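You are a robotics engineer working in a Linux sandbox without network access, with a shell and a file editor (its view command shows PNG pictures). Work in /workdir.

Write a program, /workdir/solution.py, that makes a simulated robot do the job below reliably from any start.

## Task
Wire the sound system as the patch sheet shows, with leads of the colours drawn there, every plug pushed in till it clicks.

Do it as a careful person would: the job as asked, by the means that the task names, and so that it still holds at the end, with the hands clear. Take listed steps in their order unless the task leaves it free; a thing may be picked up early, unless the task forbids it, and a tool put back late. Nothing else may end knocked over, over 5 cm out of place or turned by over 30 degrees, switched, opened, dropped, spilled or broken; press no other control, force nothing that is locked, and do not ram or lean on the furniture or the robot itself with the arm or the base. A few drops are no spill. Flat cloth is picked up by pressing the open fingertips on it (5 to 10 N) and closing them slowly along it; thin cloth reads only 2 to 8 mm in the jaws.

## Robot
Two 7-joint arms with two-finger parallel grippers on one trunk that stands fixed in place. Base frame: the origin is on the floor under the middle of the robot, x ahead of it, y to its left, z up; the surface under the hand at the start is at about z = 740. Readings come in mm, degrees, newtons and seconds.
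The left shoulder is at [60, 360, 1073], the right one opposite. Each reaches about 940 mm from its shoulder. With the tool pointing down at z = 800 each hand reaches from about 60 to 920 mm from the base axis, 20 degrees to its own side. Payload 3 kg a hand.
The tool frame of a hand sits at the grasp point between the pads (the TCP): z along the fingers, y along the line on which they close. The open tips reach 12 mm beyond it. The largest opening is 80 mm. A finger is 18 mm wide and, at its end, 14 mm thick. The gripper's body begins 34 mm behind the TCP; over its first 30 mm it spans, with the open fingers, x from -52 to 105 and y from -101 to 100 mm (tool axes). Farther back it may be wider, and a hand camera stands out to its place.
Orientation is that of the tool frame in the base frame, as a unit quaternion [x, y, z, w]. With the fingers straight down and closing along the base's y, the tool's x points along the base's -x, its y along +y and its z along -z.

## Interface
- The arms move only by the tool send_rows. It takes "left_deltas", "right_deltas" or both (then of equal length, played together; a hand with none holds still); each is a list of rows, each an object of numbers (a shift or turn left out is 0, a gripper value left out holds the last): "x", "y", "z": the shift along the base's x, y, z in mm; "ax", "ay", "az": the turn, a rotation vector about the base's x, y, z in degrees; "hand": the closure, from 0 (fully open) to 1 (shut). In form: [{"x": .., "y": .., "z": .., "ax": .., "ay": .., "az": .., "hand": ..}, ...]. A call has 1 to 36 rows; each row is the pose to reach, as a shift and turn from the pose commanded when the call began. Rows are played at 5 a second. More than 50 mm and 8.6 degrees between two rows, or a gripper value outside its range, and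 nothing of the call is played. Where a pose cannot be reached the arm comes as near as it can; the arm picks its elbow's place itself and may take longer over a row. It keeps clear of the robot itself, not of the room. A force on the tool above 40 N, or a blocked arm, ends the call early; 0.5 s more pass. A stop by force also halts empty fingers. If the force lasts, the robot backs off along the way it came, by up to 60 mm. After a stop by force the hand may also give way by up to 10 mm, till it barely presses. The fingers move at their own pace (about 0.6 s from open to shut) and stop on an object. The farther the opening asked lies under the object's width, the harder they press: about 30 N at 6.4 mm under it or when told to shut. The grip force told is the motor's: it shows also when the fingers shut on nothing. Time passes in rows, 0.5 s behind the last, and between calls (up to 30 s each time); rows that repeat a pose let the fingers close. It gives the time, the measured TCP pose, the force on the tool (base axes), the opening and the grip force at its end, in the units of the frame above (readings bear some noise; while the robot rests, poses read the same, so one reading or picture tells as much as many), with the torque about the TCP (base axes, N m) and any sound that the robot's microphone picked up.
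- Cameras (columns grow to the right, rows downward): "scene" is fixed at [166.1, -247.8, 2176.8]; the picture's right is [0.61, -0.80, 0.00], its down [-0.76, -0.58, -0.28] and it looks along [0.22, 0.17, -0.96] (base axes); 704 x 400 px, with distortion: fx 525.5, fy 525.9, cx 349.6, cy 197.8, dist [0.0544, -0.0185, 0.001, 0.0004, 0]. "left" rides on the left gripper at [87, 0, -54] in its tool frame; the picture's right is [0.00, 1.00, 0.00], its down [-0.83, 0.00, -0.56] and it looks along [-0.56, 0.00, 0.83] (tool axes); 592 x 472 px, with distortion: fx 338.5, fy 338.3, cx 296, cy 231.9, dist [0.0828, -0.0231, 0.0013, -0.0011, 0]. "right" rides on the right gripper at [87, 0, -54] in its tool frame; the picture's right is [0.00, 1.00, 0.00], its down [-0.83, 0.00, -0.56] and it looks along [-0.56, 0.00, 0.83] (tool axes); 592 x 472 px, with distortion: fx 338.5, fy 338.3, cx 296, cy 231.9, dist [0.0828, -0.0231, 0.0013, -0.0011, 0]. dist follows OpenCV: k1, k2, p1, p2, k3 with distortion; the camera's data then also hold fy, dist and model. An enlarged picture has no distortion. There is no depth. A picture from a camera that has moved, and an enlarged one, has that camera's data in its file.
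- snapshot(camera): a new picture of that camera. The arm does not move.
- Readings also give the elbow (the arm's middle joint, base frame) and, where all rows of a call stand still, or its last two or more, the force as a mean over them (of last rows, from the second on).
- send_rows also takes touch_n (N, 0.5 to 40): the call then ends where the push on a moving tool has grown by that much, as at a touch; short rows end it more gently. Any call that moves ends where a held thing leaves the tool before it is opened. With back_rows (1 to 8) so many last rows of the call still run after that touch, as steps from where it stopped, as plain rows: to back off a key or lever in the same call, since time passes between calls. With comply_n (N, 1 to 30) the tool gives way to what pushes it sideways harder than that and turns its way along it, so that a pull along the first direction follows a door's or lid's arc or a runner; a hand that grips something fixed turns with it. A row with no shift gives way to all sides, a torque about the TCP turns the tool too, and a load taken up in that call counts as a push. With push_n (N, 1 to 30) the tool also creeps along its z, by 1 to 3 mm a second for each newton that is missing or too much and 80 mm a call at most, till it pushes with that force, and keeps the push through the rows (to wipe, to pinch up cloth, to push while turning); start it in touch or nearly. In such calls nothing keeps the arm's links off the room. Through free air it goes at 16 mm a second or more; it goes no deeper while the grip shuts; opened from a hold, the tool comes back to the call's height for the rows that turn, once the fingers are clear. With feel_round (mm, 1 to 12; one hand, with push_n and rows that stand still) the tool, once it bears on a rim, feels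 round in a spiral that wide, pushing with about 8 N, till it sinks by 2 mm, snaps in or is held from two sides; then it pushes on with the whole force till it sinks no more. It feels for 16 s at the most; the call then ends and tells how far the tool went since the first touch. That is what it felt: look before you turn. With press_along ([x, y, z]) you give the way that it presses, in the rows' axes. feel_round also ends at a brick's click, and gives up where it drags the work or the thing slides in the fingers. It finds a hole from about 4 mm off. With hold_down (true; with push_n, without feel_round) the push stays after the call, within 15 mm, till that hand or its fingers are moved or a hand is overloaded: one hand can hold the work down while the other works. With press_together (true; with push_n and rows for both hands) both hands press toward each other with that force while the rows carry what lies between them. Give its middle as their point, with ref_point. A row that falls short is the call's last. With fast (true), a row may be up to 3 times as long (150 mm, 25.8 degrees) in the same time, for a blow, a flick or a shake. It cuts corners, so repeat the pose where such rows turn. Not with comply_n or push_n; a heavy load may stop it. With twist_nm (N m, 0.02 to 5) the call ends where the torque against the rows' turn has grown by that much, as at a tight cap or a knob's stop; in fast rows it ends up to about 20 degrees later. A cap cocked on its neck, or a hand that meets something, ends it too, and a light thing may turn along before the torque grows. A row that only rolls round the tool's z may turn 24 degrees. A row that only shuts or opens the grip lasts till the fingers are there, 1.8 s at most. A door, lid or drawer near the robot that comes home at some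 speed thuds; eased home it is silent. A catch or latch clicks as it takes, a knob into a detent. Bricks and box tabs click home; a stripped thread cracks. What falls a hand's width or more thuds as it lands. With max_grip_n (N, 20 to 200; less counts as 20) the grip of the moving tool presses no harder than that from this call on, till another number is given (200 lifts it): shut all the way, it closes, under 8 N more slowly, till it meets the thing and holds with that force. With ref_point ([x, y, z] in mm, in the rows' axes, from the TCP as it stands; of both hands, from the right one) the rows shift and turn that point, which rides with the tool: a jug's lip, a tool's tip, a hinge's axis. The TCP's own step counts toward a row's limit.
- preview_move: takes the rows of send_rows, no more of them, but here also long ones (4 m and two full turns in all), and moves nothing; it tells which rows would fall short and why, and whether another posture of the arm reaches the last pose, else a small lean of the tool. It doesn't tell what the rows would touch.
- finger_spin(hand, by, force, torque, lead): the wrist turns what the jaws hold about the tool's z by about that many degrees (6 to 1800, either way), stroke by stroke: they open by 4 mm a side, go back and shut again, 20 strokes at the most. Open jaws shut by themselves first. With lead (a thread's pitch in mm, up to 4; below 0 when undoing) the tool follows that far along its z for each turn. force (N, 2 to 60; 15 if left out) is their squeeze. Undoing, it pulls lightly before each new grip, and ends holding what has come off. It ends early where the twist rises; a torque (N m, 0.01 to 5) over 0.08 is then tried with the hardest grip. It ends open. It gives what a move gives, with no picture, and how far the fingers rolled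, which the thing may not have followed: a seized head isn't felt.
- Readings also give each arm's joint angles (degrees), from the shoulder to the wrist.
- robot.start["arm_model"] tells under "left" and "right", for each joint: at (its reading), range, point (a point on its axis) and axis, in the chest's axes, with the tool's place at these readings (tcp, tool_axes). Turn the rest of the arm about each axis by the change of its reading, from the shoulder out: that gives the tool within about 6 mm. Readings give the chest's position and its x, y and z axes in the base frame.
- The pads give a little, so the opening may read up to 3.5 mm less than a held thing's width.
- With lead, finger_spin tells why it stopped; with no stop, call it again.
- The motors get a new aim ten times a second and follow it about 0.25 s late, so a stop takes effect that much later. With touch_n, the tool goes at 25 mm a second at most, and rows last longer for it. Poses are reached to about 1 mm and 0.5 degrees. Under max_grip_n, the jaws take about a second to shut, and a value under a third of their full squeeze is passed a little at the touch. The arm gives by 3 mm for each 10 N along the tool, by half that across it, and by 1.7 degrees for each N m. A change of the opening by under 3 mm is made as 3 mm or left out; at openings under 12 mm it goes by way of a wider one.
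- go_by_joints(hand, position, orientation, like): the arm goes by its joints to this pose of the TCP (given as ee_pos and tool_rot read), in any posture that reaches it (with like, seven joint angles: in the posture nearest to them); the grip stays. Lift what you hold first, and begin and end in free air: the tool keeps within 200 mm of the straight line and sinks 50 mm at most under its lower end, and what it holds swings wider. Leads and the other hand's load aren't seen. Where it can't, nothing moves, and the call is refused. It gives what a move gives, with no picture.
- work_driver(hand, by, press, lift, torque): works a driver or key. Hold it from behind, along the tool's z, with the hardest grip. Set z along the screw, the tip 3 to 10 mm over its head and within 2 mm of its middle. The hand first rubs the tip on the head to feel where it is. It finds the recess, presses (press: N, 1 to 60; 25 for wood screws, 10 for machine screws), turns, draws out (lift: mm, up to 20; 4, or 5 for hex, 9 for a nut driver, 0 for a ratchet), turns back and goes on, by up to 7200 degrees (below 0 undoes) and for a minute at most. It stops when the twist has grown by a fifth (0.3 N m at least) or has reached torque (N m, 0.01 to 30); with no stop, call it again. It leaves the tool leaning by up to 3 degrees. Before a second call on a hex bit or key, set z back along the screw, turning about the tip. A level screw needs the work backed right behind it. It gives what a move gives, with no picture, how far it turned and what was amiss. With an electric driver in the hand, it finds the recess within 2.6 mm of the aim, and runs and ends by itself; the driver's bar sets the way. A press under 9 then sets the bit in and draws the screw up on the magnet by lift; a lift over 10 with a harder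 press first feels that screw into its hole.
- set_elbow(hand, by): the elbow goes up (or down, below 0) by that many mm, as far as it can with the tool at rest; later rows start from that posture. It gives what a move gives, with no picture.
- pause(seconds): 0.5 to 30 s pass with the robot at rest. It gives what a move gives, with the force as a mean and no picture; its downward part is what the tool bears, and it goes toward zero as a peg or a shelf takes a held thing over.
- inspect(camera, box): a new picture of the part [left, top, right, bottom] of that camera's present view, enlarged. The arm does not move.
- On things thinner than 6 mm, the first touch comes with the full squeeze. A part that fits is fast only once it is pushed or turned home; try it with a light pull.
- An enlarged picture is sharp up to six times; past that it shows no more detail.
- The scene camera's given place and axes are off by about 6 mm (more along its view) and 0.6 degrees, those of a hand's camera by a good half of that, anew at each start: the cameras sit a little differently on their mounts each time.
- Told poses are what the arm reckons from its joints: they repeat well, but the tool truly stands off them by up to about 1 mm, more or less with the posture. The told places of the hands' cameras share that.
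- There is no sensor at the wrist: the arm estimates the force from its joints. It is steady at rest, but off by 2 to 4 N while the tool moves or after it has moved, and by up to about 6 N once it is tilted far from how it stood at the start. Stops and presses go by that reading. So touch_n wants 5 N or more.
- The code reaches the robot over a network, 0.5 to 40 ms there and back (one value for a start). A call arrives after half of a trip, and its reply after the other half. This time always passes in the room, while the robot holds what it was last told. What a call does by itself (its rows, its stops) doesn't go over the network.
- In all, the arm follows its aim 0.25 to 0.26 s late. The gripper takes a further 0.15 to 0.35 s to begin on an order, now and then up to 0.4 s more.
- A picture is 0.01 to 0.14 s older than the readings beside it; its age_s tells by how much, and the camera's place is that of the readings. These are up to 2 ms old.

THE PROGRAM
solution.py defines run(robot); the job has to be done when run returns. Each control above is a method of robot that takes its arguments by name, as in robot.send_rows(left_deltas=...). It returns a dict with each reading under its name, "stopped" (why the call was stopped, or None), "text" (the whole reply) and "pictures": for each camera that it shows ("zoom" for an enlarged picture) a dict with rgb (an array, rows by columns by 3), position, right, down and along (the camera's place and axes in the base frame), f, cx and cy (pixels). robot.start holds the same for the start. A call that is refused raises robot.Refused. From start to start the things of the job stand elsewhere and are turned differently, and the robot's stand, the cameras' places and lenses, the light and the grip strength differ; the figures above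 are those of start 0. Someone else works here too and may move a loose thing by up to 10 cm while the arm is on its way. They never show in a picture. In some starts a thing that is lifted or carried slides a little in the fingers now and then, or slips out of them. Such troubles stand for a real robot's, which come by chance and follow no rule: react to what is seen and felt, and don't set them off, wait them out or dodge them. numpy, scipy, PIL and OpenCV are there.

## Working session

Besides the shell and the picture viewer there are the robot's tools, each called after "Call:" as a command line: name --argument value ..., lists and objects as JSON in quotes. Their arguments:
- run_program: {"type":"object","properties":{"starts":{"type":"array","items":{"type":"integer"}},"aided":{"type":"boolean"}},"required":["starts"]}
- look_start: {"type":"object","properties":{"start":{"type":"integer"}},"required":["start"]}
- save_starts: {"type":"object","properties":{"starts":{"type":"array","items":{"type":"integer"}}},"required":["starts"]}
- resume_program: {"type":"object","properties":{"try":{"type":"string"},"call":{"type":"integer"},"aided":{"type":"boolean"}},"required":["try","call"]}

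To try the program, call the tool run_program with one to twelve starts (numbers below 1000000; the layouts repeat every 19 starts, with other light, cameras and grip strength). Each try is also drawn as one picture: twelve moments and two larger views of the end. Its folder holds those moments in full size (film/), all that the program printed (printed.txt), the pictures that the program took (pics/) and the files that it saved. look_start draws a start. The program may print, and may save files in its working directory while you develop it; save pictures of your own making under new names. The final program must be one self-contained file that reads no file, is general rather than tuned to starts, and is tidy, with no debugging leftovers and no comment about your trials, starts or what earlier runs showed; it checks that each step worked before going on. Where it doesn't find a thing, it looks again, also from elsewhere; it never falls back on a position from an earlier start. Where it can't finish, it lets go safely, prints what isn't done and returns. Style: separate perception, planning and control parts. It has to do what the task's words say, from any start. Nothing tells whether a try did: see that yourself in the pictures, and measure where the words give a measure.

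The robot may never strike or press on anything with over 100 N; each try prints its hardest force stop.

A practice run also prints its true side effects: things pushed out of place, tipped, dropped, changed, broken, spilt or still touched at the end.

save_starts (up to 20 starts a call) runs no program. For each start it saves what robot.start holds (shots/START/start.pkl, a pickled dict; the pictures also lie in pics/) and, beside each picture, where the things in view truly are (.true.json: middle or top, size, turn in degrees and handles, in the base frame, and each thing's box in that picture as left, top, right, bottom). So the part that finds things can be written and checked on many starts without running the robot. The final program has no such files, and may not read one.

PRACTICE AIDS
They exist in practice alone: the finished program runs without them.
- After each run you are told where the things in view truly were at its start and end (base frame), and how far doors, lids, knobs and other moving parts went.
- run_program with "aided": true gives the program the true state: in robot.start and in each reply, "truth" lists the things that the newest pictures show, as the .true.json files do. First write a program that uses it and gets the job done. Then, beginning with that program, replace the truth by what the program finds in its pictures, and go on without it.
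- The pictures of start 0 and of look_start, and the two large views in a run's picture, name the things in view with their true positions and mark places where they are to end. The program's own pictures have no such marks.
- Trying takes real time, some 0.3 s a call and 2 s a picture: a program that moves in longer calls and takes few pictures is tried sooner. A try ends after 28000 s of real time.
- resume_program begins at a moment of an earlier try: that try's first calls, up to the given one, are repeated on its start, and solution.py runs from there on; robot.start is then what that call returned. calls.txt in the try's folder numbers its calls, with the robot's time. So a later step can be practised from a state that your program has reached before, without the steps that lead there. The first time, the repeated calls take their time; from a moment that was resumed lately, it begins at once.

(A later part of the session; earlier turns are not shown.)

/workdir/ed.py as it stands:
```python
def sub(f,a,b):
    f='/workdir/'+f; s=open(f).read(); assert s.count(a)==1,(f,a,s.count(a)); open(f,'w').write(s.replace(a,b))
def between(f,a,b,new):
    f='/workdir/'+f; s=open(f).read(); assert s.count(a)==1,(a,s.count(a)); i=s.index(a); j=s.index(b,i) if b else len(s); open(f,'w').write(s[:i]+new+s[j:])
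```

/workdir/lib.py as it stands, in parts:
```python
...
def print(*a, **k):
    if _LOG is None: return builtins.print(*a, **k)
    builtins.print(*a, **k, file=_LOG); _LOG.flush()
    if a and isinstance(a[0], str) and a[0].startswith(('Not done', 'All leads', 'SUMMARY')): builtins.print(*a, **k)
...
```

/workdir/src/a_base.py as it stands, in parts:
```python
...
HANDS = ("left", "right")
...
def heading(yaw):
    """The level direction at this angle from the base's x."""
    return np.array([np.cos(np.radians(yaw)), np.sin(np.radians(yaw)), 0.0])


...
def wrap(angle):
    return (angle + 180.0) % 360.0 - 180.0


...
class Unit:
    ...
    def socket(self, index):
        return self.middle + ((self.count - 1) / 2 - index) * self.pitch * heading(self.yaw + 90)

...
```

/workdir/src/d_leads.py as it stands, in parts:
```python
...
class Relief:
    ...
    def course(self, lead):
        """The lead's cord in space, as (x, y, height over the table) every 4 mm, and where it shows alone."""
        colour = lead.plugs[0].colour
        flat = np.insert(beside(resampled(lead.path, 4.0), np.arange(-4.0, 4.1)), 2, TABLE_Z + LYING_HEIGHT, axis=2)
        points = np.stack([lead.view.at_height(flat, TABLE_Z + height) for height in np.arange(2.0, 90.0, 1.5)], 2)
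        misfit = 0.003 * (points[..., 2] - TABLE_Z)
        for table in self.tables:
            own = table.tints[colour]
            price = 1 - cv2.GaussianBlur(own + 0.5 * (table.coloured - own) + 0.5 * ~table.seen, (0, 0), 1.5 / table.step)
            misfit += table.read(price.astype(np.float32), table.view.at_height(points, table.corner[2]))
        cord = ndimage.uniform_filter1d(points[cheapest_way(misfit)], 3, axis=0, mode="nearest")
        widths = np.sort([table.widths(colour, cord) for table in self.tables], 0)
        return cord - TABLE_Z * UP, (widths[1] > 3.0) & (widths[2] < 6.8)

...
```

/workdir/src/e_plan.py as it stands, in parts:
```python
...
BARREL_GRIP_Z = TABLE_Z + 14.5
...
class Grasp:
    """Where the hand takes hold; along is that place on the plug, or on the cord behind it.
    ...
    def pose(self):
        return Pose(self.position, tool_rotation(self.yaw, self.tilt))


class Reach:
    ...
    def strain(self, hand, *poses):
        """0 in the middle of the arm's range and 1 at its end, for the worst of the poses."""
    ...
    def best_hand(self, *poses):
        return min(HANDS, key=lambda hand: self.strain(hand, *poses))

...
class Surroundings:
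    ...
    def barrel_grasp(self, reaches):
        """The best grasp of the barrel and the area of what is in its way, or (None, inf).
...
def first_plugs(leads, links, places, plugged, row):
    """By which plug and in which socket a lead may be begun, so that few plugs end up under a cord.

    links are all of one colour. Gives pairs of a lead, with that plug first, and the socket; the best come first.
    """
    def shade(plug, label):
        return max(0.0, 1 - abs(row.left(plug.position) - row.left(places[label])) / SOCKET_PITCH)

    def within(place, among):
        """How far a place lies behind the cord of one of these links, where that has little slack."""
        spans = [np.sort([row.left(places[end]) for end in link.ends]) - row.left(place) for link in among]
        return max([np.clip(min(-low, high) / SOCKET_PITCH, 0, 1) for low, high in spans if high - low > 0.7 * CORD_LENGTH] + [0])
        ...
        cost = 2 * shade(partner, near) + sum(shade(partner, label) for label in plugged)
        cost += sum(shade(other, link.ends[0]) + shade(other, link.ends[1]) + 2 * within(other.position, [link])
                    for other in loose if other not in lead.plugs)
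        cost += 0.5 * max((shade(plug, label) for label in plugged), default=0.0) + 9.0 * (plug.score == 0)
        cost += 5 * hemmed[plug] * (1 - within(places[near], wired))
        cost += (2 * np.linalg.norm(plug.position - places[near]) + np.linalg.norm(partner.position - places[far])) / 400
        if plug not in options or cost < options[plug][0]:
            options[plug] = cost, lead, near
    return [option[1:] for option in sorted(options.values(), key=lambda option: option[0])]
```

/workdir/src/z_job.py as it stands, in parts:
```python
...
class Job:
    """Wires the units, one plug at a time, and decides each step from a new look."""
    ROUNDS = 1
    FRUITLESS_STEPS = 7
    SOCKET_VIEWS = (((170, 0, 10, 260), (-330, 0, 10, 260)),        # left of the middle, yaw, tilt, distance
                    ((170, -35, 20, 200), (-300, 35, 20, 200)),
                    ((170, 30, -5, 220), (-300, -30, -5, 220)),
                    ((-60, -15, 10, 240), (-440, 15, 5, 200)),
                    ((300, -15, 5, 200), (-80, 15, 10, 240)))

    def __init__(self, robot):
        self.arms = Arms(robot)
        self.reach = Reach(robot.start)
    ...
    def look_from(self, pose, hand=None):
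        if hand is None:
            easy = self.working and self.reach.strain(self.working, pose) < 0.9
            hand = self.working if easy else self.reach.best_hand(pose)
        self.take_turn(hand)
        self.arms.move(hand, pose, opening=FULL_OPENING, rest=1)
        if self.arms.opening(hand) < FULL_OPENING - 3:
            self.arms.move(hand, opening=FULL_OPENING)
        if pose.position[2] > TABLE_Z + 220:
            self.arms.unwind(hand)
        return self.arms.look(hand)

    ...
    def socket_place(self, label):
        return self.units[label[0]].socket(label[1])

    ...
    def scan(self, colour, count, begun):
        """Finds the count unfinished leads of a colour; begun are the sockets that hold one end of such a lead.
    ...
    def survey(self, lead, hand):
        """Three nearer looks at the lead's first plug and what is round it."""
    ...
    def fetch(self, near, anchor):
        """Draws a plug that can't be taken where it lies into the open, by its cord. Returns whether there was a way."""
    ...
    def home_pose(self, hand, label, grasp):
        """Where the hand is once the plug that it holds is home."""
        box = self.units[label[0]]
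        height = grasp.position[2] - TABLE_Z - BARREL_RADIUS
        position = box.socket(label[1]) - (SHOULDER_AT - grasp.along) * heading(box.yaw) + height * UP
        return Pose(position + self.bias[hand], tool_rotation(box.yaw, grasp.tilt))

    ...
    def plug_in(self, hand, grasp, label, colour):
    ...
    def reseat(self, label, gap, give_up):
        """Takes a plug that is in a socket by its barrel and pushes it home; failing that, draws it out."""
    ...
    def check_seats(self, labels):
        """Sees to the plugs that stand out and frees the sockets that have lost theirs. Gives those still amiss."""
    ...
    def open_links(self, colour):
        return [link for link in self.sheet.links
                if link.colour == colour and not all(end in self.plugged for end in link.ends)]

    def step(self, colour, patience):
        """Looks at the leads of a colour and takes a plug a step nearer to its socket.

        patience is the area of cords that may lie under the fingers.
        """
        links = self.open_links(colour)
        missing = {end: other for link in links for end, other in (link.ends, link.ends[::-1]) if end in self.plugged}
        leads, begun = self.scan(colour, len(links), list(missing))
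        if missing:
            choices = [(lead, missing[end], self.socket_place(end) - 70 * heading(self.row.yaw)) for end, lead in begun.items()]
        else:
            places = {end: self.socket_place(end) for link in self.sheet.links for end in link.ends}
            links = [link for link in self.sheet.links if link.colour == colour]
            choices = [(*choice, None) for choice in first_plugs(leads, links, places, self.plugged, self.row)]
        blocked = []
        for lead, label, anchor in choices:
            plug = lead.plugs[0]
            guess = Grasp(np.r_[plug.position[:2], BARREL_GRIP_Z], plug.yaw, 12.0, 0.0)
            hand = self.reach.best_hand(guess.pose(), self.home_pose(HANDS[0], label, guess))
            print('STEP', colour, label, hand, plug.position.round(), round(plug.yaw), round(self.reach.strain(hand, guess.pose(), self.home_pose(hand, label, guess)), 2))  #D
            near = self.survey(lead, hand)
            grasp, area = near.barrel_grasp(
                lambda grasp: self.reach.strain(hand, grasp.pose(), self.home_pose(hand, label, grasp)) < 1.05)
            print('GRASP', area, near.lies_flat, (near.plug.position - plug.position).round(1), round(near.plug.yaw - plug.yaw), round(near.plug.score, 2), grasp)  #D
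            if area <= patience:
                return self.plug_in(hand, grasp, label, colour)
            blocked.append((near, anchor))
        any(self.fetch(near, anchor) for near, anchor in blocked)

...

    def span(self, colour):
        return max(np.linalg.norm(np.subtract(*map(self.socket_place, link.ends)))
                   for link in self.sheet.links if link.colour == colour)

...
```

View /workdir/v/m.png

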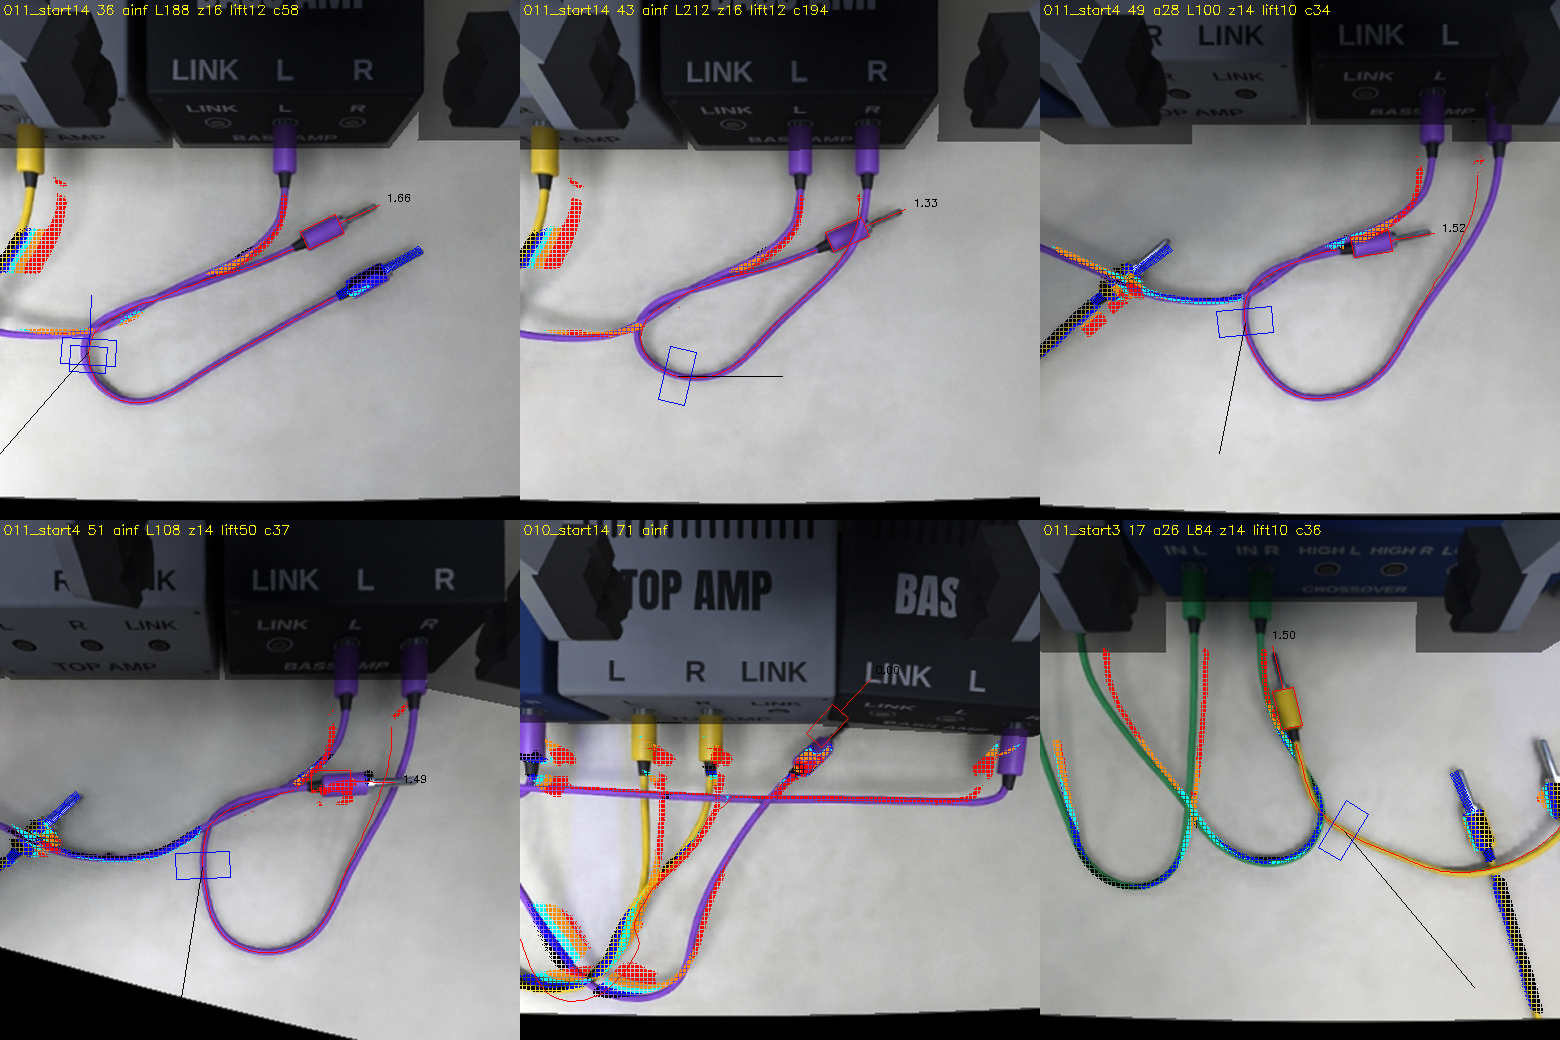

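```bash
cd /workdir && python3 - <<'E'
from ed import *
sub('src/d_leads.py',"np.arange(2.0, 90.0, 1.5)","np.arange(2.0, 75.0, 1.5)")
f='src/e_plan.py'
sub(f,"Gives pairs of a lead, with that plug first, and the socket; the best come first.","Gives a cost, the lead with that plug first, and the socket; the best come first.")
sub(f,"    return [option[1:] for option in sorted(options.values(), key=lambda option: option[0])]","    return sorted(options.values(), key=lambda option: option[0])")
f='src/z_job.py'
sub(f,"TABLE_Z + 220:","TABLE_Z + 280:")
sub(f,'''    FRUITLESS_STEPS = 7
''','''    STEPS = 16                # for each colour in a round
''')
between(f,'    def step(self, colour, patience):','    def span(self','''    def choices(self, colour, stuck):
        """Looks at the leads of a colour. Gives the plugs that may come next, each as its lead, socket and anchor."""
        links = self.open_links(colour)
        missing = {end: other for link in links for end, other in (link.ends, link.ends[::-1]) if end in self.plugged}
        leads, begun = self.scan(colour, len(links), list(missing))
        if missing:
            return [(lead, missing[end], self.socket_place(end) - 70 * heading(self.row.yaw)) for end, lead in begun.items()]
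        links = [link for link in self.sheet.links if link.colour == colour]
        places = {end: self.socket_place(end) for link in links for end in link.ends}
        places.update({label: self.socket_place(label) for label in self.plugged})
        options = first_plugs(leads, links, places, self.plugged, self.row)
        return [(lead, label, None) for cost, lead, label in options if stuck > 2 or cost < options[0][0] + 1.5]

    def step(self, colour, stuck):
        """Takes a plug a step nearer to its socket. The longer the work has been stuck, the less choosy this is."""
        blocked = []
        for lead, label, anchor in self.choices(colour, stuck):
            plug, partner = lead.plugs
            if stuck <= 2 and any(partner is other for other, _, _ in blocked):
                continue
            guess = Grasp(np.r_[plug.position[:2], BARREL_GRIP_Z], plug.yaw, 12.0, 0.0)
            hand = self.reach.best_hand(guess.pose(), self.home_pose(HANDS[0], label, guess))
            print('STEP', colour, label, hand, plug.position.round(), round(plug.yaw), round(self.reach.strain(hand, guess.pose(), self.home_pose(hand, label, guess)), 2), 'stuck', stuck)  #D
            near = self.survey(lead, hand)
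            grasp, area = near.barrel_grasp(
                lambda grasp: self.reach.strain(hand, grasp.pose(), self.home_pose(hand, label, grasp)) < 1.05)
            print('GRASP', area, near.lies_flat, (near.plug.position - plug.position).round(1), round(near.plug.yaw - plug.yaw), round(near.plug.score, 2), grasp and round(wrap(grasp.yaw - near.plug.yaw)), grasp)  #D
            if area <= 8.0 + 30.0 * max(stuck - 1, 0):
                return self.plug_in(hand, grasp, label, colour)
            blocked.append((plug, near, anchor))
        any(self.fetch(near, anchor) for _, near, anchor in blocked)

    def wire(self, colour):
        """Wires the leads of a colour. A lead whose second plug can't be had is drawn out and begun anew."""
        stuck = 0
        for _ in range(self.STEPS):
            if not self.open_links(colour):
                break
            count = len(self.plugged)
            self.step(colour, stuck)
            stuck = 0 if len(self.plugged) > count else stuck + 1
            if stuck % 3 == 2:
                self.check_seats([label for label, tint in self.plugged.items() if tint == colour])
            begun = [end for link in self.open_links(colour) for end in link.ends if end in self.plugged]
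            if stuck >= 6 and begun:
                self.reseat(begun[0], 0.0, True)
                stuck = 0

''')
E
python3 build.py lib; python3 build.py
```

```text
(no output)
```

Call:
run_program --starts '[4,14,7,8,9,10,11,12,13,15,16,17]' --aided true

```text
start 4: the program ran to its end; ended at 749 s after 431 calls; force stops 0; side effects: none; picture: runs/012_start4/film.png
truly, at the start (base frame, mm): jack lead middle [389.0, 439.0, 743.0]; jack plug middle [531.0, 428.0, 748.0], turned -108.0 degrees; jack plug middle [510.0, 363.0, 748.0], turned -108.0 degrees; jack lead middle [358.0, 330.0, 743.0]; jack plug middle [491.0, 279.0, 748.0], turned -125.0 degrees; jack plug middle [452.0, 223.0, 748.0], turned -125.0 degrees; jack lead middle [337.0, 137.0, 745.0]; jack plug middle [477.0, 134.0, 748.0], turned -104.0 degrees; jack plug middle [465.0, 71.0, 748.0], turned -107.0 degrees; jack lead middle [396.0, 46.0, 743.0]; jack plug middle [529.0, -2.0, 748.0], turned -124.0 degrees; jack plug middle [494.0, -59.0, 748.0], turned -125.0 degrees; jack lead middle [339.0, -202.0, 745.0]; jack plug middle [452.0, -131.0, 748.0], turned -76.0 degrees; jack plug middle [492.0, -206.0, 748.0], turned -82.0 degrees; jack lead middle [315.0, -233.0, 744.0]
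truly, at the end (base frame, mm): jack lead middle [449.0, 287.0, 766.0]; jack plug middle [584.0, 350.0, 787.0], turned -90.0 degrees; jack plug middle [584.0, 228.0, 786.0], turned -90.0 degrees; jack lead middle [449.0, 245.0, 764.0]; jack plug middle [584.0, 305.0, 786.0], turned -90.0 degrees; jack plug middle [584.0, 183.0, 786.0], turned -90.0 degrees; jack lead middle [456.0, 31.0, 765.0]; jack plug middle [584.0, 138.0, 786.0], turned -90.0 degrees; jack plug middle [584.0, -75.0, 786.0], turned -90.0 degrees; jack lead middle [457.0, -12.0, 763.0]; jack plug middle [584.0, 93.0, 786.0], turned -90.0 degrees; jack plug middle [584.0, -120.0, 786.0], turned -90.0 degrees; jack lead middle [483.0, -120.0, 774.0]; jack plug middle [584.0, 48.0, 786.0], turned -89.0 degrees; jack plug middle [584.0, -290.0, 786.0], turned -90.0 degrees; jack lead middle [485.0, -163.0, 772.0]
All leads are wired.
SUMMARY {'STEP': 17, 'SCAN': 21, 'FETCH': 5, 'MISSED': 0, 'PUSH': 12, 'snap': 12, 'RESEAT': 0} real 1561

start 14: the program ran to its end; ended at 635 s after 392 calls; force stops 0; side effects: none; picture: runs/012_start14/film.png
truly, at the start (base frame, mm): jack lead middle [375.0, 333.0, 743.0]; jack plug middle [516.0, 350.0, 748.0], turned -97.0 degrees; jack plug middle [508.0, 282.0, 748.0], turned -97.0 degrees; jack lead middle [351.0, 191.0, 743.0]; jack plug middle [489.0, 230.0, 748.0], turned -87.0 degrees; jack plug middle [489.0, 169.0, 748.0], turned -86.0 degrees; jack lead middle [337.0, 61.0, 746.0]; jack plug middle [477.0, 53.0, 748.0], turned 91.0 degrees; jack plug middle [449.0, -1.0, 750.0], turned 52.0 degrees; jack lead middle [362.0, -50.0, 743.0]; jack plug middle [505.0, -59.0, 748.0], turned -107.0 degrees; jack plug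 middle [485.0, -124.0, 748.0], turned -107.0 degrees; jack lead middle [354.0, -258.0, 745.0]; jack plug middle [486.0, -198.0, 748.0], turned -75.0 degrees; jack plug middle [493.0, -264.0, 748.0], turned -80.0 degrees; jack lead middle [374.0, -337.0, 745.0]
truly, at the end (base frame, mm): jack lead middle [449.0, 242.0, 765.0]; jack plug middle [584.0, 312.0, 786.0], turned -89.0 degrees; jack plug middle [584.0, 178.0, 786.0], turned -90.0 degrees; jack lead middle [450.0, 200.0, 764.0]; jack plug middle [584.0, 267.0, 786.0], turned -90.0 degrees; jack plug middle [584.0, 133.0, 786.0], turned -90.0 degrees; jack lead middle [459.0, -53.0, 768.0]; jack plug middle [584.0, -169.0, 786.0], turned 90.0 degrees; jack plug middle [584.0, 43.0, 786.0], turned 90.0 degrees; jack lead middle [457.0, -29.0, 766.0]; jack plug middle [584.0, 88.0, 786.0], turned -90.0 degrees; jack plug middle [584.0, -124.0, 786.0], turned -90.0 degrees; jack lead middle [483.0, -171.0, 775.0]; jack plug middle [584.0, -3.0, 786.0], turned -89.0 degrees; jack plug middle [584.0, -340.0, 786.0], turned -90.0 degrees; jack lead middle [484.0, -215.0, 777.0]
All leads are wired.
SUMMARY {'STEP': 15, 'SCAN': 15, 'FETCH': 2, 'MISSED': 1, 'PUSH': 12, 'snap': 12, 'RESEAT': 0} real 1376

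start 7: the program ran to its end; ended at 541 s after 333 calls; force stops 0; side effects: none; picture: runs/012_start7/film.png
truly, at the start (base frame, mm): jack lead middle [327.0, 319.0, 743.0]; jack plug middle [469.0, 306.0, 748.0], turned -109.0 degrees; jack plug middle [447.0, 242.0, 748.0], turned -109.0 degrees; jack lead middle [348.0, 88.0, 745.0]; jack plug middle [467.0, 170.0, 748.0], turned -66.0 degrees; jack plug middle [484.0, 113.0, 748.0], turned -66.0 degrees; jack lead middle [375.0, 18.0, 745.0]; jack plug middle [514.0, 52.0, 748.0], turned -86.0 degrees; jack plug middle [513.0, -4.0, 748.0], turned -88.0 degrees; jack lead middle [377.0, -118.0, 743.0]; jack plug middle [517.0, -91.0, 748.0], turned -93.0 degrees; jack plug middle [514.0, -159.0, 748.0], turned -93.0 degrees; jack lead middle [304.0, -318.0, 743.0]; jack plug middle [418.0, -232.0, 748.0], turned -67.0 degrees; jack plug middle [445.0, -294.0, 748.0], turned -67.0 degrees; jack lead middle [339.0, -418.0, 743.0]
truly, at the end (base frame, mm): jack lead middle [449.0, 190.0, 765.0]; jack plug middle [584.0, 250.0, 786.0], turned -90.0 degrees; jack plug middle [584.0, 128.0, 786.0], turned -90.0 degrees; jack lead middle [449.0, 141.0, 764.0]; jack plug middle [584.0, 205.0, 786.0], turned -90.0 degrees; jack plug middle [584.0, 83.0, 786.0], turned -90.0 degrees; jack lead middle [459.0, -107.0, 765.0]; jack plug middle [584.0, -7.0, 786.0], turned -90.0 degrees; jack plug middle [584.0, -219.0, 786.0], turned -90.0 degrees; jack lead middle [459.0, -82.0, 763.0]; jack plug middle [584.0, 38.0, 786.0], turned -90.0 degrees; jack plug middle [584.0, -174.0, 786.0], turned -90.0 degrees; jack lead middle [484.0, -221.0, 773.0]; jack plug middle [584.0, -52.0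, 786.0], turned -90.0 degrees; jack plug middle [583.0, -390.0, 787.0], turned -90.0 degrees; jack lead middle [485.0, -266.0, 772.0]
All leads are wired.
SUMMARY {'STEP': 13, 'SCAN': 13, 'FETCH': 1, 'MISSED': 0, 'PUSH': 12, 'snap': 12, 'RESEAT': 0} real 1261

start 8: the program ran to its end; ended at 506 s after 318 calls; force stops 0; side effects: none; picture: runs/012_start8/film.png
truly, at the start (base frame, mm): jack lead middle [319.0, 367.0, 743.0]; jack plug middle [452.0, 315.0, 748.0], turned -125.0 degrees; jack plug middle [412.0, 259.0, 748.0], turned -125.0 degrees; jack lead middle [356.0, 156.0, 743.0]; jack plug middle [494.0, 189.0, 748.0], turned -90.0 degrees; jack plug middle [494.0, 121.0, 748.0], turned -90.0 degrees; jack lead middle [381.0, 43.0, 743.0]; jack plug middle [522.0, 64.0, 748.0], turned -95.0 degrees; jack plug middle [516.0, -4.0, 748.0], turned -95.0 degrees; jack lead middle [376.0, -80.0, 743.0]; jack plug middle [518.0, -72.0, 748.0], turned -101.0 degrees; jack plug middle [505.0, -139.0, 748.0], turned -101.0 degrees; jack lead middle [336.0, -179.0, 743.0]; jack plug middle [476.0, -202.0, 748.0], turned -113.0 degrees; jack plug middle [450.0, -264.0, 748.0], turned -113.0 degrees; jack lead middle [344.0, -405.0, 743.0]
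truly, at the end (base frame, mm): jack lead middle [446.0, 232.0, 765.0]; jack plug middle [577.0, 304.0, 786.0], turned -84.0 degrees; jack plug middle [584.0, 178.0, 786.0], turned -90.0 degrees; jack lead middle [448.0, 190.0, 764.0]; jack plug middle [581.0, 260.0, 786.0], turned -85.0 degrees; jack plug middle [584.0, 133.0, 786.0], turned -90.0 degrees; jack lead middle [457.0, -52.0, 765.0]; jack plug middle [584.0, 43.0, 786.0], turned -90.0 degrees; jack plug middle [584.0, -169.0, 786.0], turned -90.0 degrees; jack lead middle [458.0, -30.0, 764.0]; jack plug middle [584.0, 88.0, 786.0], turned -90.0 degrees; jack plug middle [584.0, -124.0, 786.0], turned -90.0 degrees; jack lead middle [484.0, -172.0, 774.0]; jack plug middle [584.0, -2.0, 786.0], turned -90.0 degrees; jack plug middle [584.0, -340.0, 787.0], turned -90.0 degrees; jack lead middle [484.0, -216.0, 772.0]
All leads are wired.
SUMMARY {'STEP': 12, 'SCAN': 12, 'FETCH': 0, 'MISSED': 0, 'PUSH': 12, 'snap': 12, 'RESEAT': 0} real 1113

start 9: the program ran to its end; ended at 549 s after 341 calls; force stops 0; side effects: none; picture: runs/012_start9/film.png
truly, at the start (base frame, mm): jack lead middle [483.0, 349.0, 743.0]; jack plug middle [622.0, 384.0, 748.0], turned -89.0 degrees; jack plug middle [622.0, 316.0, 748.0], turned -89.0 degrees; jack lead middle [478.0, 151.0, 743.0]; jack plug middle [604.0, 216.0, 748.0], turned -77.0 degrees; jack plug middle [621.0, 149.0, 748.0], turned -78.0 degrees; jack lead middle [458.0, 94.0, 746.0]; jack plug middle [605.0, 89.0, 748.0], turned -99.0 degrees; jack plug middle [578.0, 30.0, 748.0], turned -103.0 degrees; jack lead middle [462.0, -29.0, 743.0]; jack plug middle [604.0, -38.0, 748.0], turned -107.0 degrees; jack plug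 middle [584.0, -103.0, 748.0], turned -107.0 degrees; jack lead middle [455.0, -268.0, 745.0]; jack plug middle [593.0, -212.0, 748.0], turned -79.0 degrees; jack plug middle [589.0, -279.0, 748.0], turned -79.0 degrees; jack lead middle [441.0, -348.0, 745.0]
truly, at the end (base frame, mm): jack lead middle [549.0, 241.0, 765.0]; jack plug middle [684.0, 308.0, 786.0], turned -90.0 degrees; jack plug middle [684.0, 177.0, 786.0], turned -90.0 degrees; jack lead middle [549.0, 197.0, 764.0]; jack plug middle [684.0, 263.0, 786.0], turned -90.0 degrees; jack plug middle [684.0, 132.0, 786.0], turned -90.0 degrees; jack lead middle [557.0, -29.0, 765.0]; jack plug middle [684.0, 87.0, 786.0], turned -90.0 degrees; jack plug middle [684.0, -124.0, 786.0], turned -90.0 degrees; jack lead middle [558.0, -52.0, 764.0]; jack plug middle [684.0, 42.0, 786.0], turned -90.0 degrees; jack plug middle [683.0, -169.0, 786.0], turned -91.0 degrees; jack lead middle [584.0, -172.0, 774.0]; jack plug middle [684.0, -3.0, 786.0], turned -89.0 degrees; jack plug middle [683.0, -340.0, 786.0], turned -90.0 degrees; jack lead middle [586.0, -213.0, 776.0]
All leads are wired.
SUMMARY {'STEP': 13, 'SCAN': 17, 'FETCH': 1, 'MISSED': 0, 'PUSH': 12, 'snap': 12, 'RESEAT': 0} real 1198

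start 10: the program ran to its end; ended at 614 s after 364 calls; force stops 0; side effects: none; picture: runs/012_start10/film.png
truly, at the start (base frame, mm): jack lead middle [292.0, 435.0, 743.0]; jack plug middle [424.0, 490.0, 748.0], turned -81.0 degrees; jack plug middle [434.0, 423.0, 748.0], turned -81.0 degrees; jack lead middle [344.0, 298.0, 743.0]; jack plug middle [478.0, 350.0, 748.0], turned -82.0 degrees; jack plug middle [484.0, 287.0, 748.0], turned -81.0 degrees; jack lead middle [364.0, 210.0, 743.0]; jack plug middle [502.0, 240.0, 748.0], turned -91.0 degrees; jack plug middle [503.0, 176.0, 748.0], turned -92.0 degrees; jack lead middle [355.0, 104.0, 743.0]; jack plug middle [495.0, 76.0, 748.0], turned -115.0 degrees; jack plug middle [466.0, 14.0, 748.0], turned -115.0 degrees; jack lead middle [359.0, -69.0, 745.0]; jack plug middle [506.0, -49.0, 748.0], turned -95.0 degrees; jack plug middle [488.0, -114.0, 748.0], turned -94.0 degrees; jack lead middle [320.0, -147.0, 745.0]
truly, at the end (base frame, mm): jack lead middle [450.0, 358.0, 766.0]; jack plug middle [583.0, 416.0, 786.0], turned -89.0 degrees; jack plug middle [584.0, 283.0, 786.0], turned -90.0 degrees; jack lead middle [451.0, 376.0, 764.0]; jack plug middle [582.0, 460.0, 786.0], turned -88.0 degrees; jack plug middle [584.0, 327.0, 786.0], turned -90.0 degrees; jack lead middle [457.0, 98.0, 765.0]; jack plug middle [584.0, 192.0, 786.0], turned -90.0 degrees; jack plug middle [584.0, -19.0, 786.0], turned -91.0 degrees; jack lead middle [458.0, 120.0, 764.0]; jack plug middle [584.0, 237.0, 786.0], turned -90.0 degrees; jack plug middle [584.0, 26.0, 786.0], turned -90.0 degrees; jack lead middle [485.0, -24.0, 774.0]; jack plug middle [584.0, 147.0,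 786.0], turned -89.0 degrees; jack plug middle [583.0, -191.0, 786.0], turned -90.0 degrees; jack lead middle [486.0, -61.0, 773.0]
All leads are wired.
SUMMARY {'STEP': 14, 'SCAN': 18, 'FETCH': 2, 'MISSED': 0, 'PUSH': 12, 'snap': 12, 'RESEAT': 0} real 1397

start 11: the program ran to its end; ended at 789 s after 487 calls; force stops 0; side effects: none; picture: runs/012_start11/film.png
truly, at the start (base frame, mm): jack lead middle [495.0, 441.0, 743.0]; jack plug middle [627.0, 387.0, 748.0], turned -126.0 degrees; jack plug middle [588.0, 332.0, 748.0], turned -126.0 degrees; jack lead middle [442.0, 204.0, 743.0]; jack plug middle [578.0, 247.0, 748.0], turned -86.0 degrees; jack plug middle [582.0, 179.0, 748.0], turned -86.0 degrees; jack lead middle [489.0, 108.0, 743.0]; jack plug middle [632.0, 108.0, 748.0], turned -104.0 degrees; jack plug middle [615.0, 42.0, 748.0], turned -104.0 degrees; jack lead middle [489.0, -88.0, 743.0]; jack plug middle [614.0, -19.0, 748.0], turned -75.0 degrees; jack plug middle [632.0, -85.0, 748.0], turned -75.0 degrees; jack lead middle [454.0, -328.0, 743.0]; jack plug middle [544.0, -217.0, 748.0], turned -53.0 degrees; jack plug middle [585.0, -271.0, 748.0], turned -53.0 degrees; jack lead middle [486.0, -451.0, 743.0]
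truly, at the end (base frame, mm): jack lead middle [549.0, 238.0, 766.0]; jack plug middle [684.0, 300.0, 787.0], turned -90.0 degrees; jack plug middle [684.0, 178.0, 786.0], turned -90.0 degrees; jack lead middle [549.0, 196.0, 764.0]; jack plug middle [684.0, 255.0, 786.0], turned -90.0 degrees; jack plug middle [684.0, 133.0, 786.0], turned -90.0 degrees; jack lead middle [558.0, -70.0, 763.0]; jack plug middle [684.0, 43.0, 786.0], turned -90.0 degrees; jack plug middle [684.0, -169.0, 787.0], turned -90.0 degrees; jack lead middle [557.0, -20.0, 763.0]; jack plug middle [684.0, 87.0, 786.0], turned -90.0 degrees; jack plug middle [684.0, -124.0, 786.0], turned -90.0 degrees; jack lead middle [587.0, -175.0, 771.0]; jack plug middle [684.0, -2.0, 786.0], turned -90.0 degrees; jack plug middle [682.0, -348.0, 786.0], turned -90.0 degrees; jack lead middle [586.0, -219.0, 773.0]
All leads are wired.
SUMMARY {'STEP': 22, 'SCAN': 22, 'FETCH': 9, 'MISSED': 0, 'PUSH': 13, 'snap': 13, 'RESEAT': 1} real 1579

start 12: the program ran to its end; ended at 552 s after 338 calls; force stops 0; side effects: none; picture: runs/012_start12/film.png
truly, at the start (base frame, mm): jack lead middle [383.0, 409.0, 743.0]; jack plug middle [525.0, 407.0, 748.0], turned -105.0 degrees; jack plug middle [508.0, 341.0, 748.0], turned -105.0 degrees; jack lead middle [337.0, 174.0, 743.0]; jack plug middle [478.0, 195.0, 748.0], turned -95.0 degrees; jack plug middle [472.0, 128.0, 748.0], turned -95.0 degrees; jack lead middle [348.0, 40.0, 743.0]; jack plug middle [487.0, 68.0, 748.0], turned -93.0 degrees; jack plug middle [484.0, 0.0, 748.0], turned -93.0 degrees; jack lead middle [346.0, -139.0, 743.0]; jack plug middle [474.0, -77.0, 748.0], turned -78.0 degrees; jack plug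 middle [488.0, -144.0, 748.0], turned -78.0 degrees; jack lead middle [363.0, -307.0, 743.0]; jack plug middle [466.0, -208.0, 748.0], turned -59.0 degrees; jack plug middle [500.0, -268.0, 748.0], turned -60.0 degrees; jack lead middle [308.0, -384.0, 745.0]
truly, at the end (base frame, mm): jack lead middle [453.0, 229.0, 766.0]; jack plug middle [584.0, 300.0, 786.0], turned -90.0 degrees; jack plug middle [584.0, 178.0, 786.0], turned -90.0 degrees; jack lead middle [449.0, 192.0, 764.0]; jack plug middle [584.0, 255.0, 786.0], turned -90.0 degrees; jack plug middle [584.0, 133.0, 786.0], turned -90.0 degrees; jack lead middle [457.0, -17.0, 763.0]; jack plug middle [584.0, 88.0, 786.0], turned -90.0 degrees; jack plug middle [584.0, -124.0, 786.0], turned -90.0 degrees; jack lead middle [456.0, -64.0, 764.0]; jack plug middle [584.0, 43.0, 786.0], turned -90.0 degrees; jack plug middle [584.0, -169.0, 786.0], turned -90.0 degrees; jack lead middle [484.0, -172.0, 772.0]; jack plug middle [584.0, -2.0, 786.0], turned -90.0 degrees; jack plug middle [584.0, -340.0, 786.0], turned -90.0 degrees; jack lead middle [484.0, -216.0, 774.0]
All leads are wired.
SUMMARY {'STEP': 13, 'SCAN': 13, 'FETCH': 1, 'MISSED': 0, 'PUSH': 12, 'snap': 12, 'RESEAT': 0} real 1173

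start 13: the program ran to its end; ended at 623 s after 383 calls; force stops 0; side effects: none; picture: runs/012_start13/film.png
truly, at the start (base frame, mm): jack lead middle [477.0, 345.0, 743.0]; jack plug middle [617.0, 371.0, 748.0], turned -93.0 degrees; jack plug middle [613.0, 303.0, 748.0], turned -93.0 degrees; jack lead middle [440.0, 169.0, 743.0]; jack plug middle [571.0, 224.0, 748.0], turned -81.0 degrees; jack plug middle [582.0, 157.0, 748.0], turned -81.0 degrees; jack lead middle [444.0, -29.0, 745.0]; jack plug middle [548.0, 69.0, 748.0], turned -60.0 degrees; jack plug middle [582.0, 8.0, 748.0], turned -62.0 degrees; jack lead middle [427.0, -23.0, 746.0]; jack plug middle [571.0, -68.0, 748.0], turned -119.0 degrees; jack plug middle [520.0, -120.0, 748.0], turned -121.0 degrees; jack lead middle [455.0, -232.0, 743.0]; jack plug middle [587.0, -178.0, 748.0], turned -82.0 degrees; jack plug middle [598.0, -245.0, 748.0], turned -82.0 degrees; jack lead middle [359.0, -248.0, 744.0]
truly, at the end (base frame, mm): jack lead middle [549.0, 237.0, 765.0]; jack plug middle [684.0, 300.0, 786.0], turned -90.0 degrees; jack plug middle [684.0, 178.0, 786.0], turned -90.0 degrees; jack lead middle [549.0, 193.0, 764.0]; jack plug middle [684.0, 255.0, 786.0], turned -90.0 degrees; jack plug middle [684.0, 133.0, 786.0], turned -90.0 degrees; jack lead middle [557.0, -62.0, 763.0]; jack plug middle [684.0, 43.0, 786.0], turned -90.0 degrees; jack plug middle [684.0, -169.0, 786.0], turned -90.0 degrees; jack lead middle [557.0, -10.0, 766.0]; jack plug middle [684.0, 88.0, 786.0], turned -90.0 degrees; jack plug middle [684.0, -124.0, 786.0], turned -90.0 degrees; jack lead middle [584.0, -220.0, 774.0]; jack plug middle [684.0, -47.0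, 786.0], turned -90.0 degrees; jack plug middle [676.0, -393.0, 786.0], turned -87.0 degrees; jack lead middle [584.0, -175.0, 773.0]
All leads are wired.
SUMMARY {'STEP': 16, 'SCAN': 15, 'FETCH': 3, 'MISSED': 0, 'PUSH': 12, 'snap': 12, 'RESEAT': 0} real 1412

start 15: the program ran to its end; ended at 650 s after 392 calls; force stops 0; side effects: none; picture: runs/012_start15/film.png
truly, at the start (base frame, mm): jack lead middle [433.0, 254.0, 745.0]; jack plug middle [566.0, 307.0, 748.0], turned -80.0 degrees; jack plug middle [574.0, 238.0, 748.0], turned -82.0 degrees; jack lead middle [393.0, 187.0, 745.0]; jack plug middle [534.0, 184.0, 748.0], turned -106.0 degrees; jack plug middle [519.0, 115.0, 748.0], turned -106.0 degrees; jack lead middle [399.0, 43.0, 743.0]; jack plug middle [541.0, 37.0, 748.0], turned -106.0 degrees; jack plug middle [522.0, -28.0, 748.0], turned -106.0 degrees; jack lead middle [418.0, -119.0, 743.0]; jack plug middle [560.0, -123.0, 748.0], turned -105.0 degrees; jack plug middle [542.0, -189.0, 748.0], turned -105.0 degrees; jack lead middle [393.0, -238.0, 746.0]; jack plug middle [522.0, -226.0, 750.0], turned 103.0 degrees; jack plug middle [517.0, -297.0, 748.0], turned 60.0 degrees; jack lead middle [390.0, -364.0, 743.0]
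truly, at the end (base frame, mm): jack lead middle [499.0, 180.0, 766.0]; jack plug middle [634.0, 250.0, 786.0], turned -90.0 degrees; jack plug middle [634.0, 128.0, 786.0], turned -90.0 degrees; jack lead middle [510.0, 119.0, 766.0]; jack plug middle [634.0, 205.0, 786.0], turned -90.0 degrees; jack plug middle [634.0, 82.0, 786.0], turned -90.0 degrees; jack lead middle [506.0, -69.0, 765.0]; jack plug middle [634.0, 37.0, 786.0], turned -90.0 degrees; jack plug middle [634.0, -174.0, 786.0], turned -90.0 degrees; jack lead middle [506.0, -114.0, 763.0]; jack plug middle [634.0, -8.0, 786.0], turned -90.0 degrees; jack plug middle [634.0, -219.0, 786.0], turned -90.0 degrees; jack lead middle [532.0, -225.0, 777.0]; jack plug middle [619.0, -399.0, 786.0], turned 92.0 degrees; jack plug middle [634.0, -53.0, 786.0], turned 90.0 degrees; jack lead middle [532.0, -270.0, 776.0]
All leads are wired.
SUMMARY {'STEP': 15, 'SCAN': 27, 'FETCH': 3, 'MISSED': 0, 'PUSH': 12, 'snap': 12, 'RESEAT': 0} real 1413

start 16: the program ran to its end; ended at 497 s after 312 calls; force stops 0; side effects: none; picture: runs/012_start16/film.png
truly, at the start (base frame, mm): jack lead middle [311.0, 219.0, 743.0]; jack plug middle [433.0, 292.0, 748.0], turned -73.0 degrees; jack plug middle [453.0, 227.0, 748.0], turned -73.0 degrees; jack lead middle [374.0, 125.0, 743.0]; jack plug middle [513.0, 155.0, 748.0], turned -92.0 degrees; jack plug middle [511.0, 87.0, 748.0], turned -92.0 degrees; jack lead middle [342.0, -39.0, 743.0]; jack plug middle [467.0, 28.0, 748.0], turned -76.0 degrees; jack plug middle [484.0, -38.0, 748.0], turned -76.0 degrees; jack lead middle [366.0, -187.0, 743.0]; jack plug middle [492.0, -120.0, 748.0], turned -76.0 degrees; jack plug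 middle [508.0, -186.0, 748.0], turned -76.0 degrees; jack lead middle [322.0, -281.0, 743.0]; jack plug middle [457.0, -237.0, 748.0], turned -86.0 degrees; jack plug middle [462.0, -305.0, 748.0], turned -86.0 degrees; jack lead middle [321.0, -423.0, 743.0]
truly, at the end (base frame, mm): jack lead middle [450.0, 158.0, 766.0]; jack plug middle [584.0, 212.0, 786.0], turned -90.0 degrees; jack plug middle [584.0, 83.0, 786.0], turned -90.0 degrees; jack lead middle [452.0, 176.0, 764.0]; jack plug middle [584.0, 257.0, 786.0], turned -90.0 degrees; jack plug middle [584.0, 128.0, 786.0], turned -90.0 degrees; jack lead middle [457.0, -67.0, 763.0]; jack plug middle [584.0, 38.0, 786.0], turned -90.0 degrees; jack plug middle [584.0, -174.0, 786.0], turned -90.0 degrees; jack lead middle [456.0, -113.0, 764.0]; jack plug middle [584.0, -8.0, 786.0], turned -90.0 degrees; jack plug middle [584.0, -219.0, 786.0], turned -90.0 degrees; jack lead middle [476.0, -216.0, 772.0]; jack plug middle [584.0, -53.0, 786.0], turned -90.0 degrees; jack plug middle [571.0, -390.0, 787.0], turned -98.0 degrees; jack lead middle [474.0, -260.0, 770.0]
All leads are wired.
SUMMARY {'STEP': 12, 'SCAN': 12, 'FETCH': 0, 'MISSED': 0, 'PUSH': 12, 'snap': 12, 'RESEAT': 0} real 1097

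start 17: the program ran to its end; ended at 682 s after 403 calls; force stops 0; side effects: none; picture: runs/012_start17/film.png
truly, at the start (base frame, mm): jack lead middle [489.0, 390.0, 746.0]; jack plug middle [588.0, 488.0, 748.0], turned -62.0 degrees; jack plug middle [632.0, 427.0, 748.0], turned -62.0 degrees; jack lead middle [430.0, 376.0, 744.0]; jack plug middle [564.0, 329.0, 748.0], turned -125.0 degrees; jack plug middle [527.0, 272.0, 748.0], turned -119.0 degrees; jack lead middle [492.0, 158.0, 743.0]; jack plug middle [625.0, 209.0, 748.0], turned -83.0 degrees; jack plug middle [633.0, 142.0, 748.0], turned -83.0 degrees; jack lead middle [418.0, 38.0, 743.0]; jack plug middle [552.0, 89.0, 748.0], turned -83.0 degrees; jack plug middle [560.0, 21.0, 748.0], turned -83.0 degrees; jack lead middle [480.0, -111.0, 745.0]; jack plug middle [616.0, -46.0, 748.0], turned -76.0 degrees; jack plug middle [613.0, -113.0, 748.0], turned -74.0 degrees; jack lead middle [460.0, -202.0, 745.0]
truly, at the end (base frame, mm): jack lead middle [549.0, 390.0, 764.0]; jack plug middle [684.0, 450.0, 786.0], turned -90.0 degrees; jack plug middle [684.0, 328.0, 786.0], turned -90.0 degrees; jack lead middle [549.0, 343.0, 765.0]; jack plug middle [684.0, 405.0, 787.0], turned -90.0 degrees; jack plug middle [684.0, 283.0, 786.0], turned -90.0 degrees; jack lead middle [557.0, 97.0, 765.0]; jack plug middle [684.0, 193.0, 786.0], turned -90.0 degrees; jack plug middle [684.0, -19.0, 786.0], turned -90.0 degrees; jack lead middle [558.0, 120.0, 765.0]; jack plug middle [684.0, 238.0, 786.0], turned -90.0 degrees; jack plug middle [684.0, 26.0, 786.0], turned -90.0 degrees; jack lead middle [584.0, -21.0, 772.0]; jack plug middle [684.0, 148.0,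 786.0], turned -90.0 degrees; jack plug middle [684.0, -190.0, 786.0], turned -90.0 degrees; jack lead middle [584.0, -66.0, 774.0]
All leads are wired.
SUMMARY {'STEP': 15, 'SCAN': 21, 'FETCH': 3, 'MISSED': 0, 'PUSH': 12, 'snap': 12, 'RESEAT': 0} real 1428
```

```bash
cd /workdir && ls && wc -l src/*.py && cat ev.sh && cat build.py
```

```text
build.py
dev.py
ed.py
ev.sh
lib.py
mont.py
pics
rp.py
runs
shots
solution.py
src
src_v1
src_v2
start0
t1.py
t2.py
t3.py
t4.py
t5.py
t6.py
t7.py
t8.py
t_exp.py
t_survey.py
v
viz.py
  254 src/a_base.py
  163 src/b_row.py
  118 src/c_sheet.py
  341 src/d_leads.py
   63 src/dbg.py
  256 src/e_plan.py
  116 src/y_arm.py
  425 src/z_job.py
 1736 total
#!/bin/bash
# ev.sh RUN [from-pattern]
grep -v "^   t\|^  \|^adjust\|^sheet\|^locate" runs/$1/log.txt | sed 's/Grasp(position=array(/G(/g; s/np.float64//g; s/gate=array//g; s/\([0-9]\.[0-9]\)[0-9]\{2,\}/\1/g; s/opening=/o/g; s/, along=/ a/g; s/, hover=/ h/g; s/, tilt=/ t/g; s/), yaw=/ y/g' | cut -c1-${2:-230}
import sys,glob,re
final='final' in sys.argv
extra=[a for a in sys.argv[1:] if a.endswith('.py')]
files=sorted(glob.glob('/workdir/src/[a-z]_*.py'))
txt=''.join(open(f).read() for f in files)
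if final:
    txt=''.join(l for l in txt.splitlines(True) if not l.rstrip().endswith('#D'))
else:
    txt+='\n\n'+open('/workdir/src/dbg.py').read()+''.join(open(f).read() for f in extra)
out='/workdir/lib.py' if 'lib' in sys.argv else '/workdir/solution.py'
open(out,'w').write(txt.rstrip()+'\n')
```

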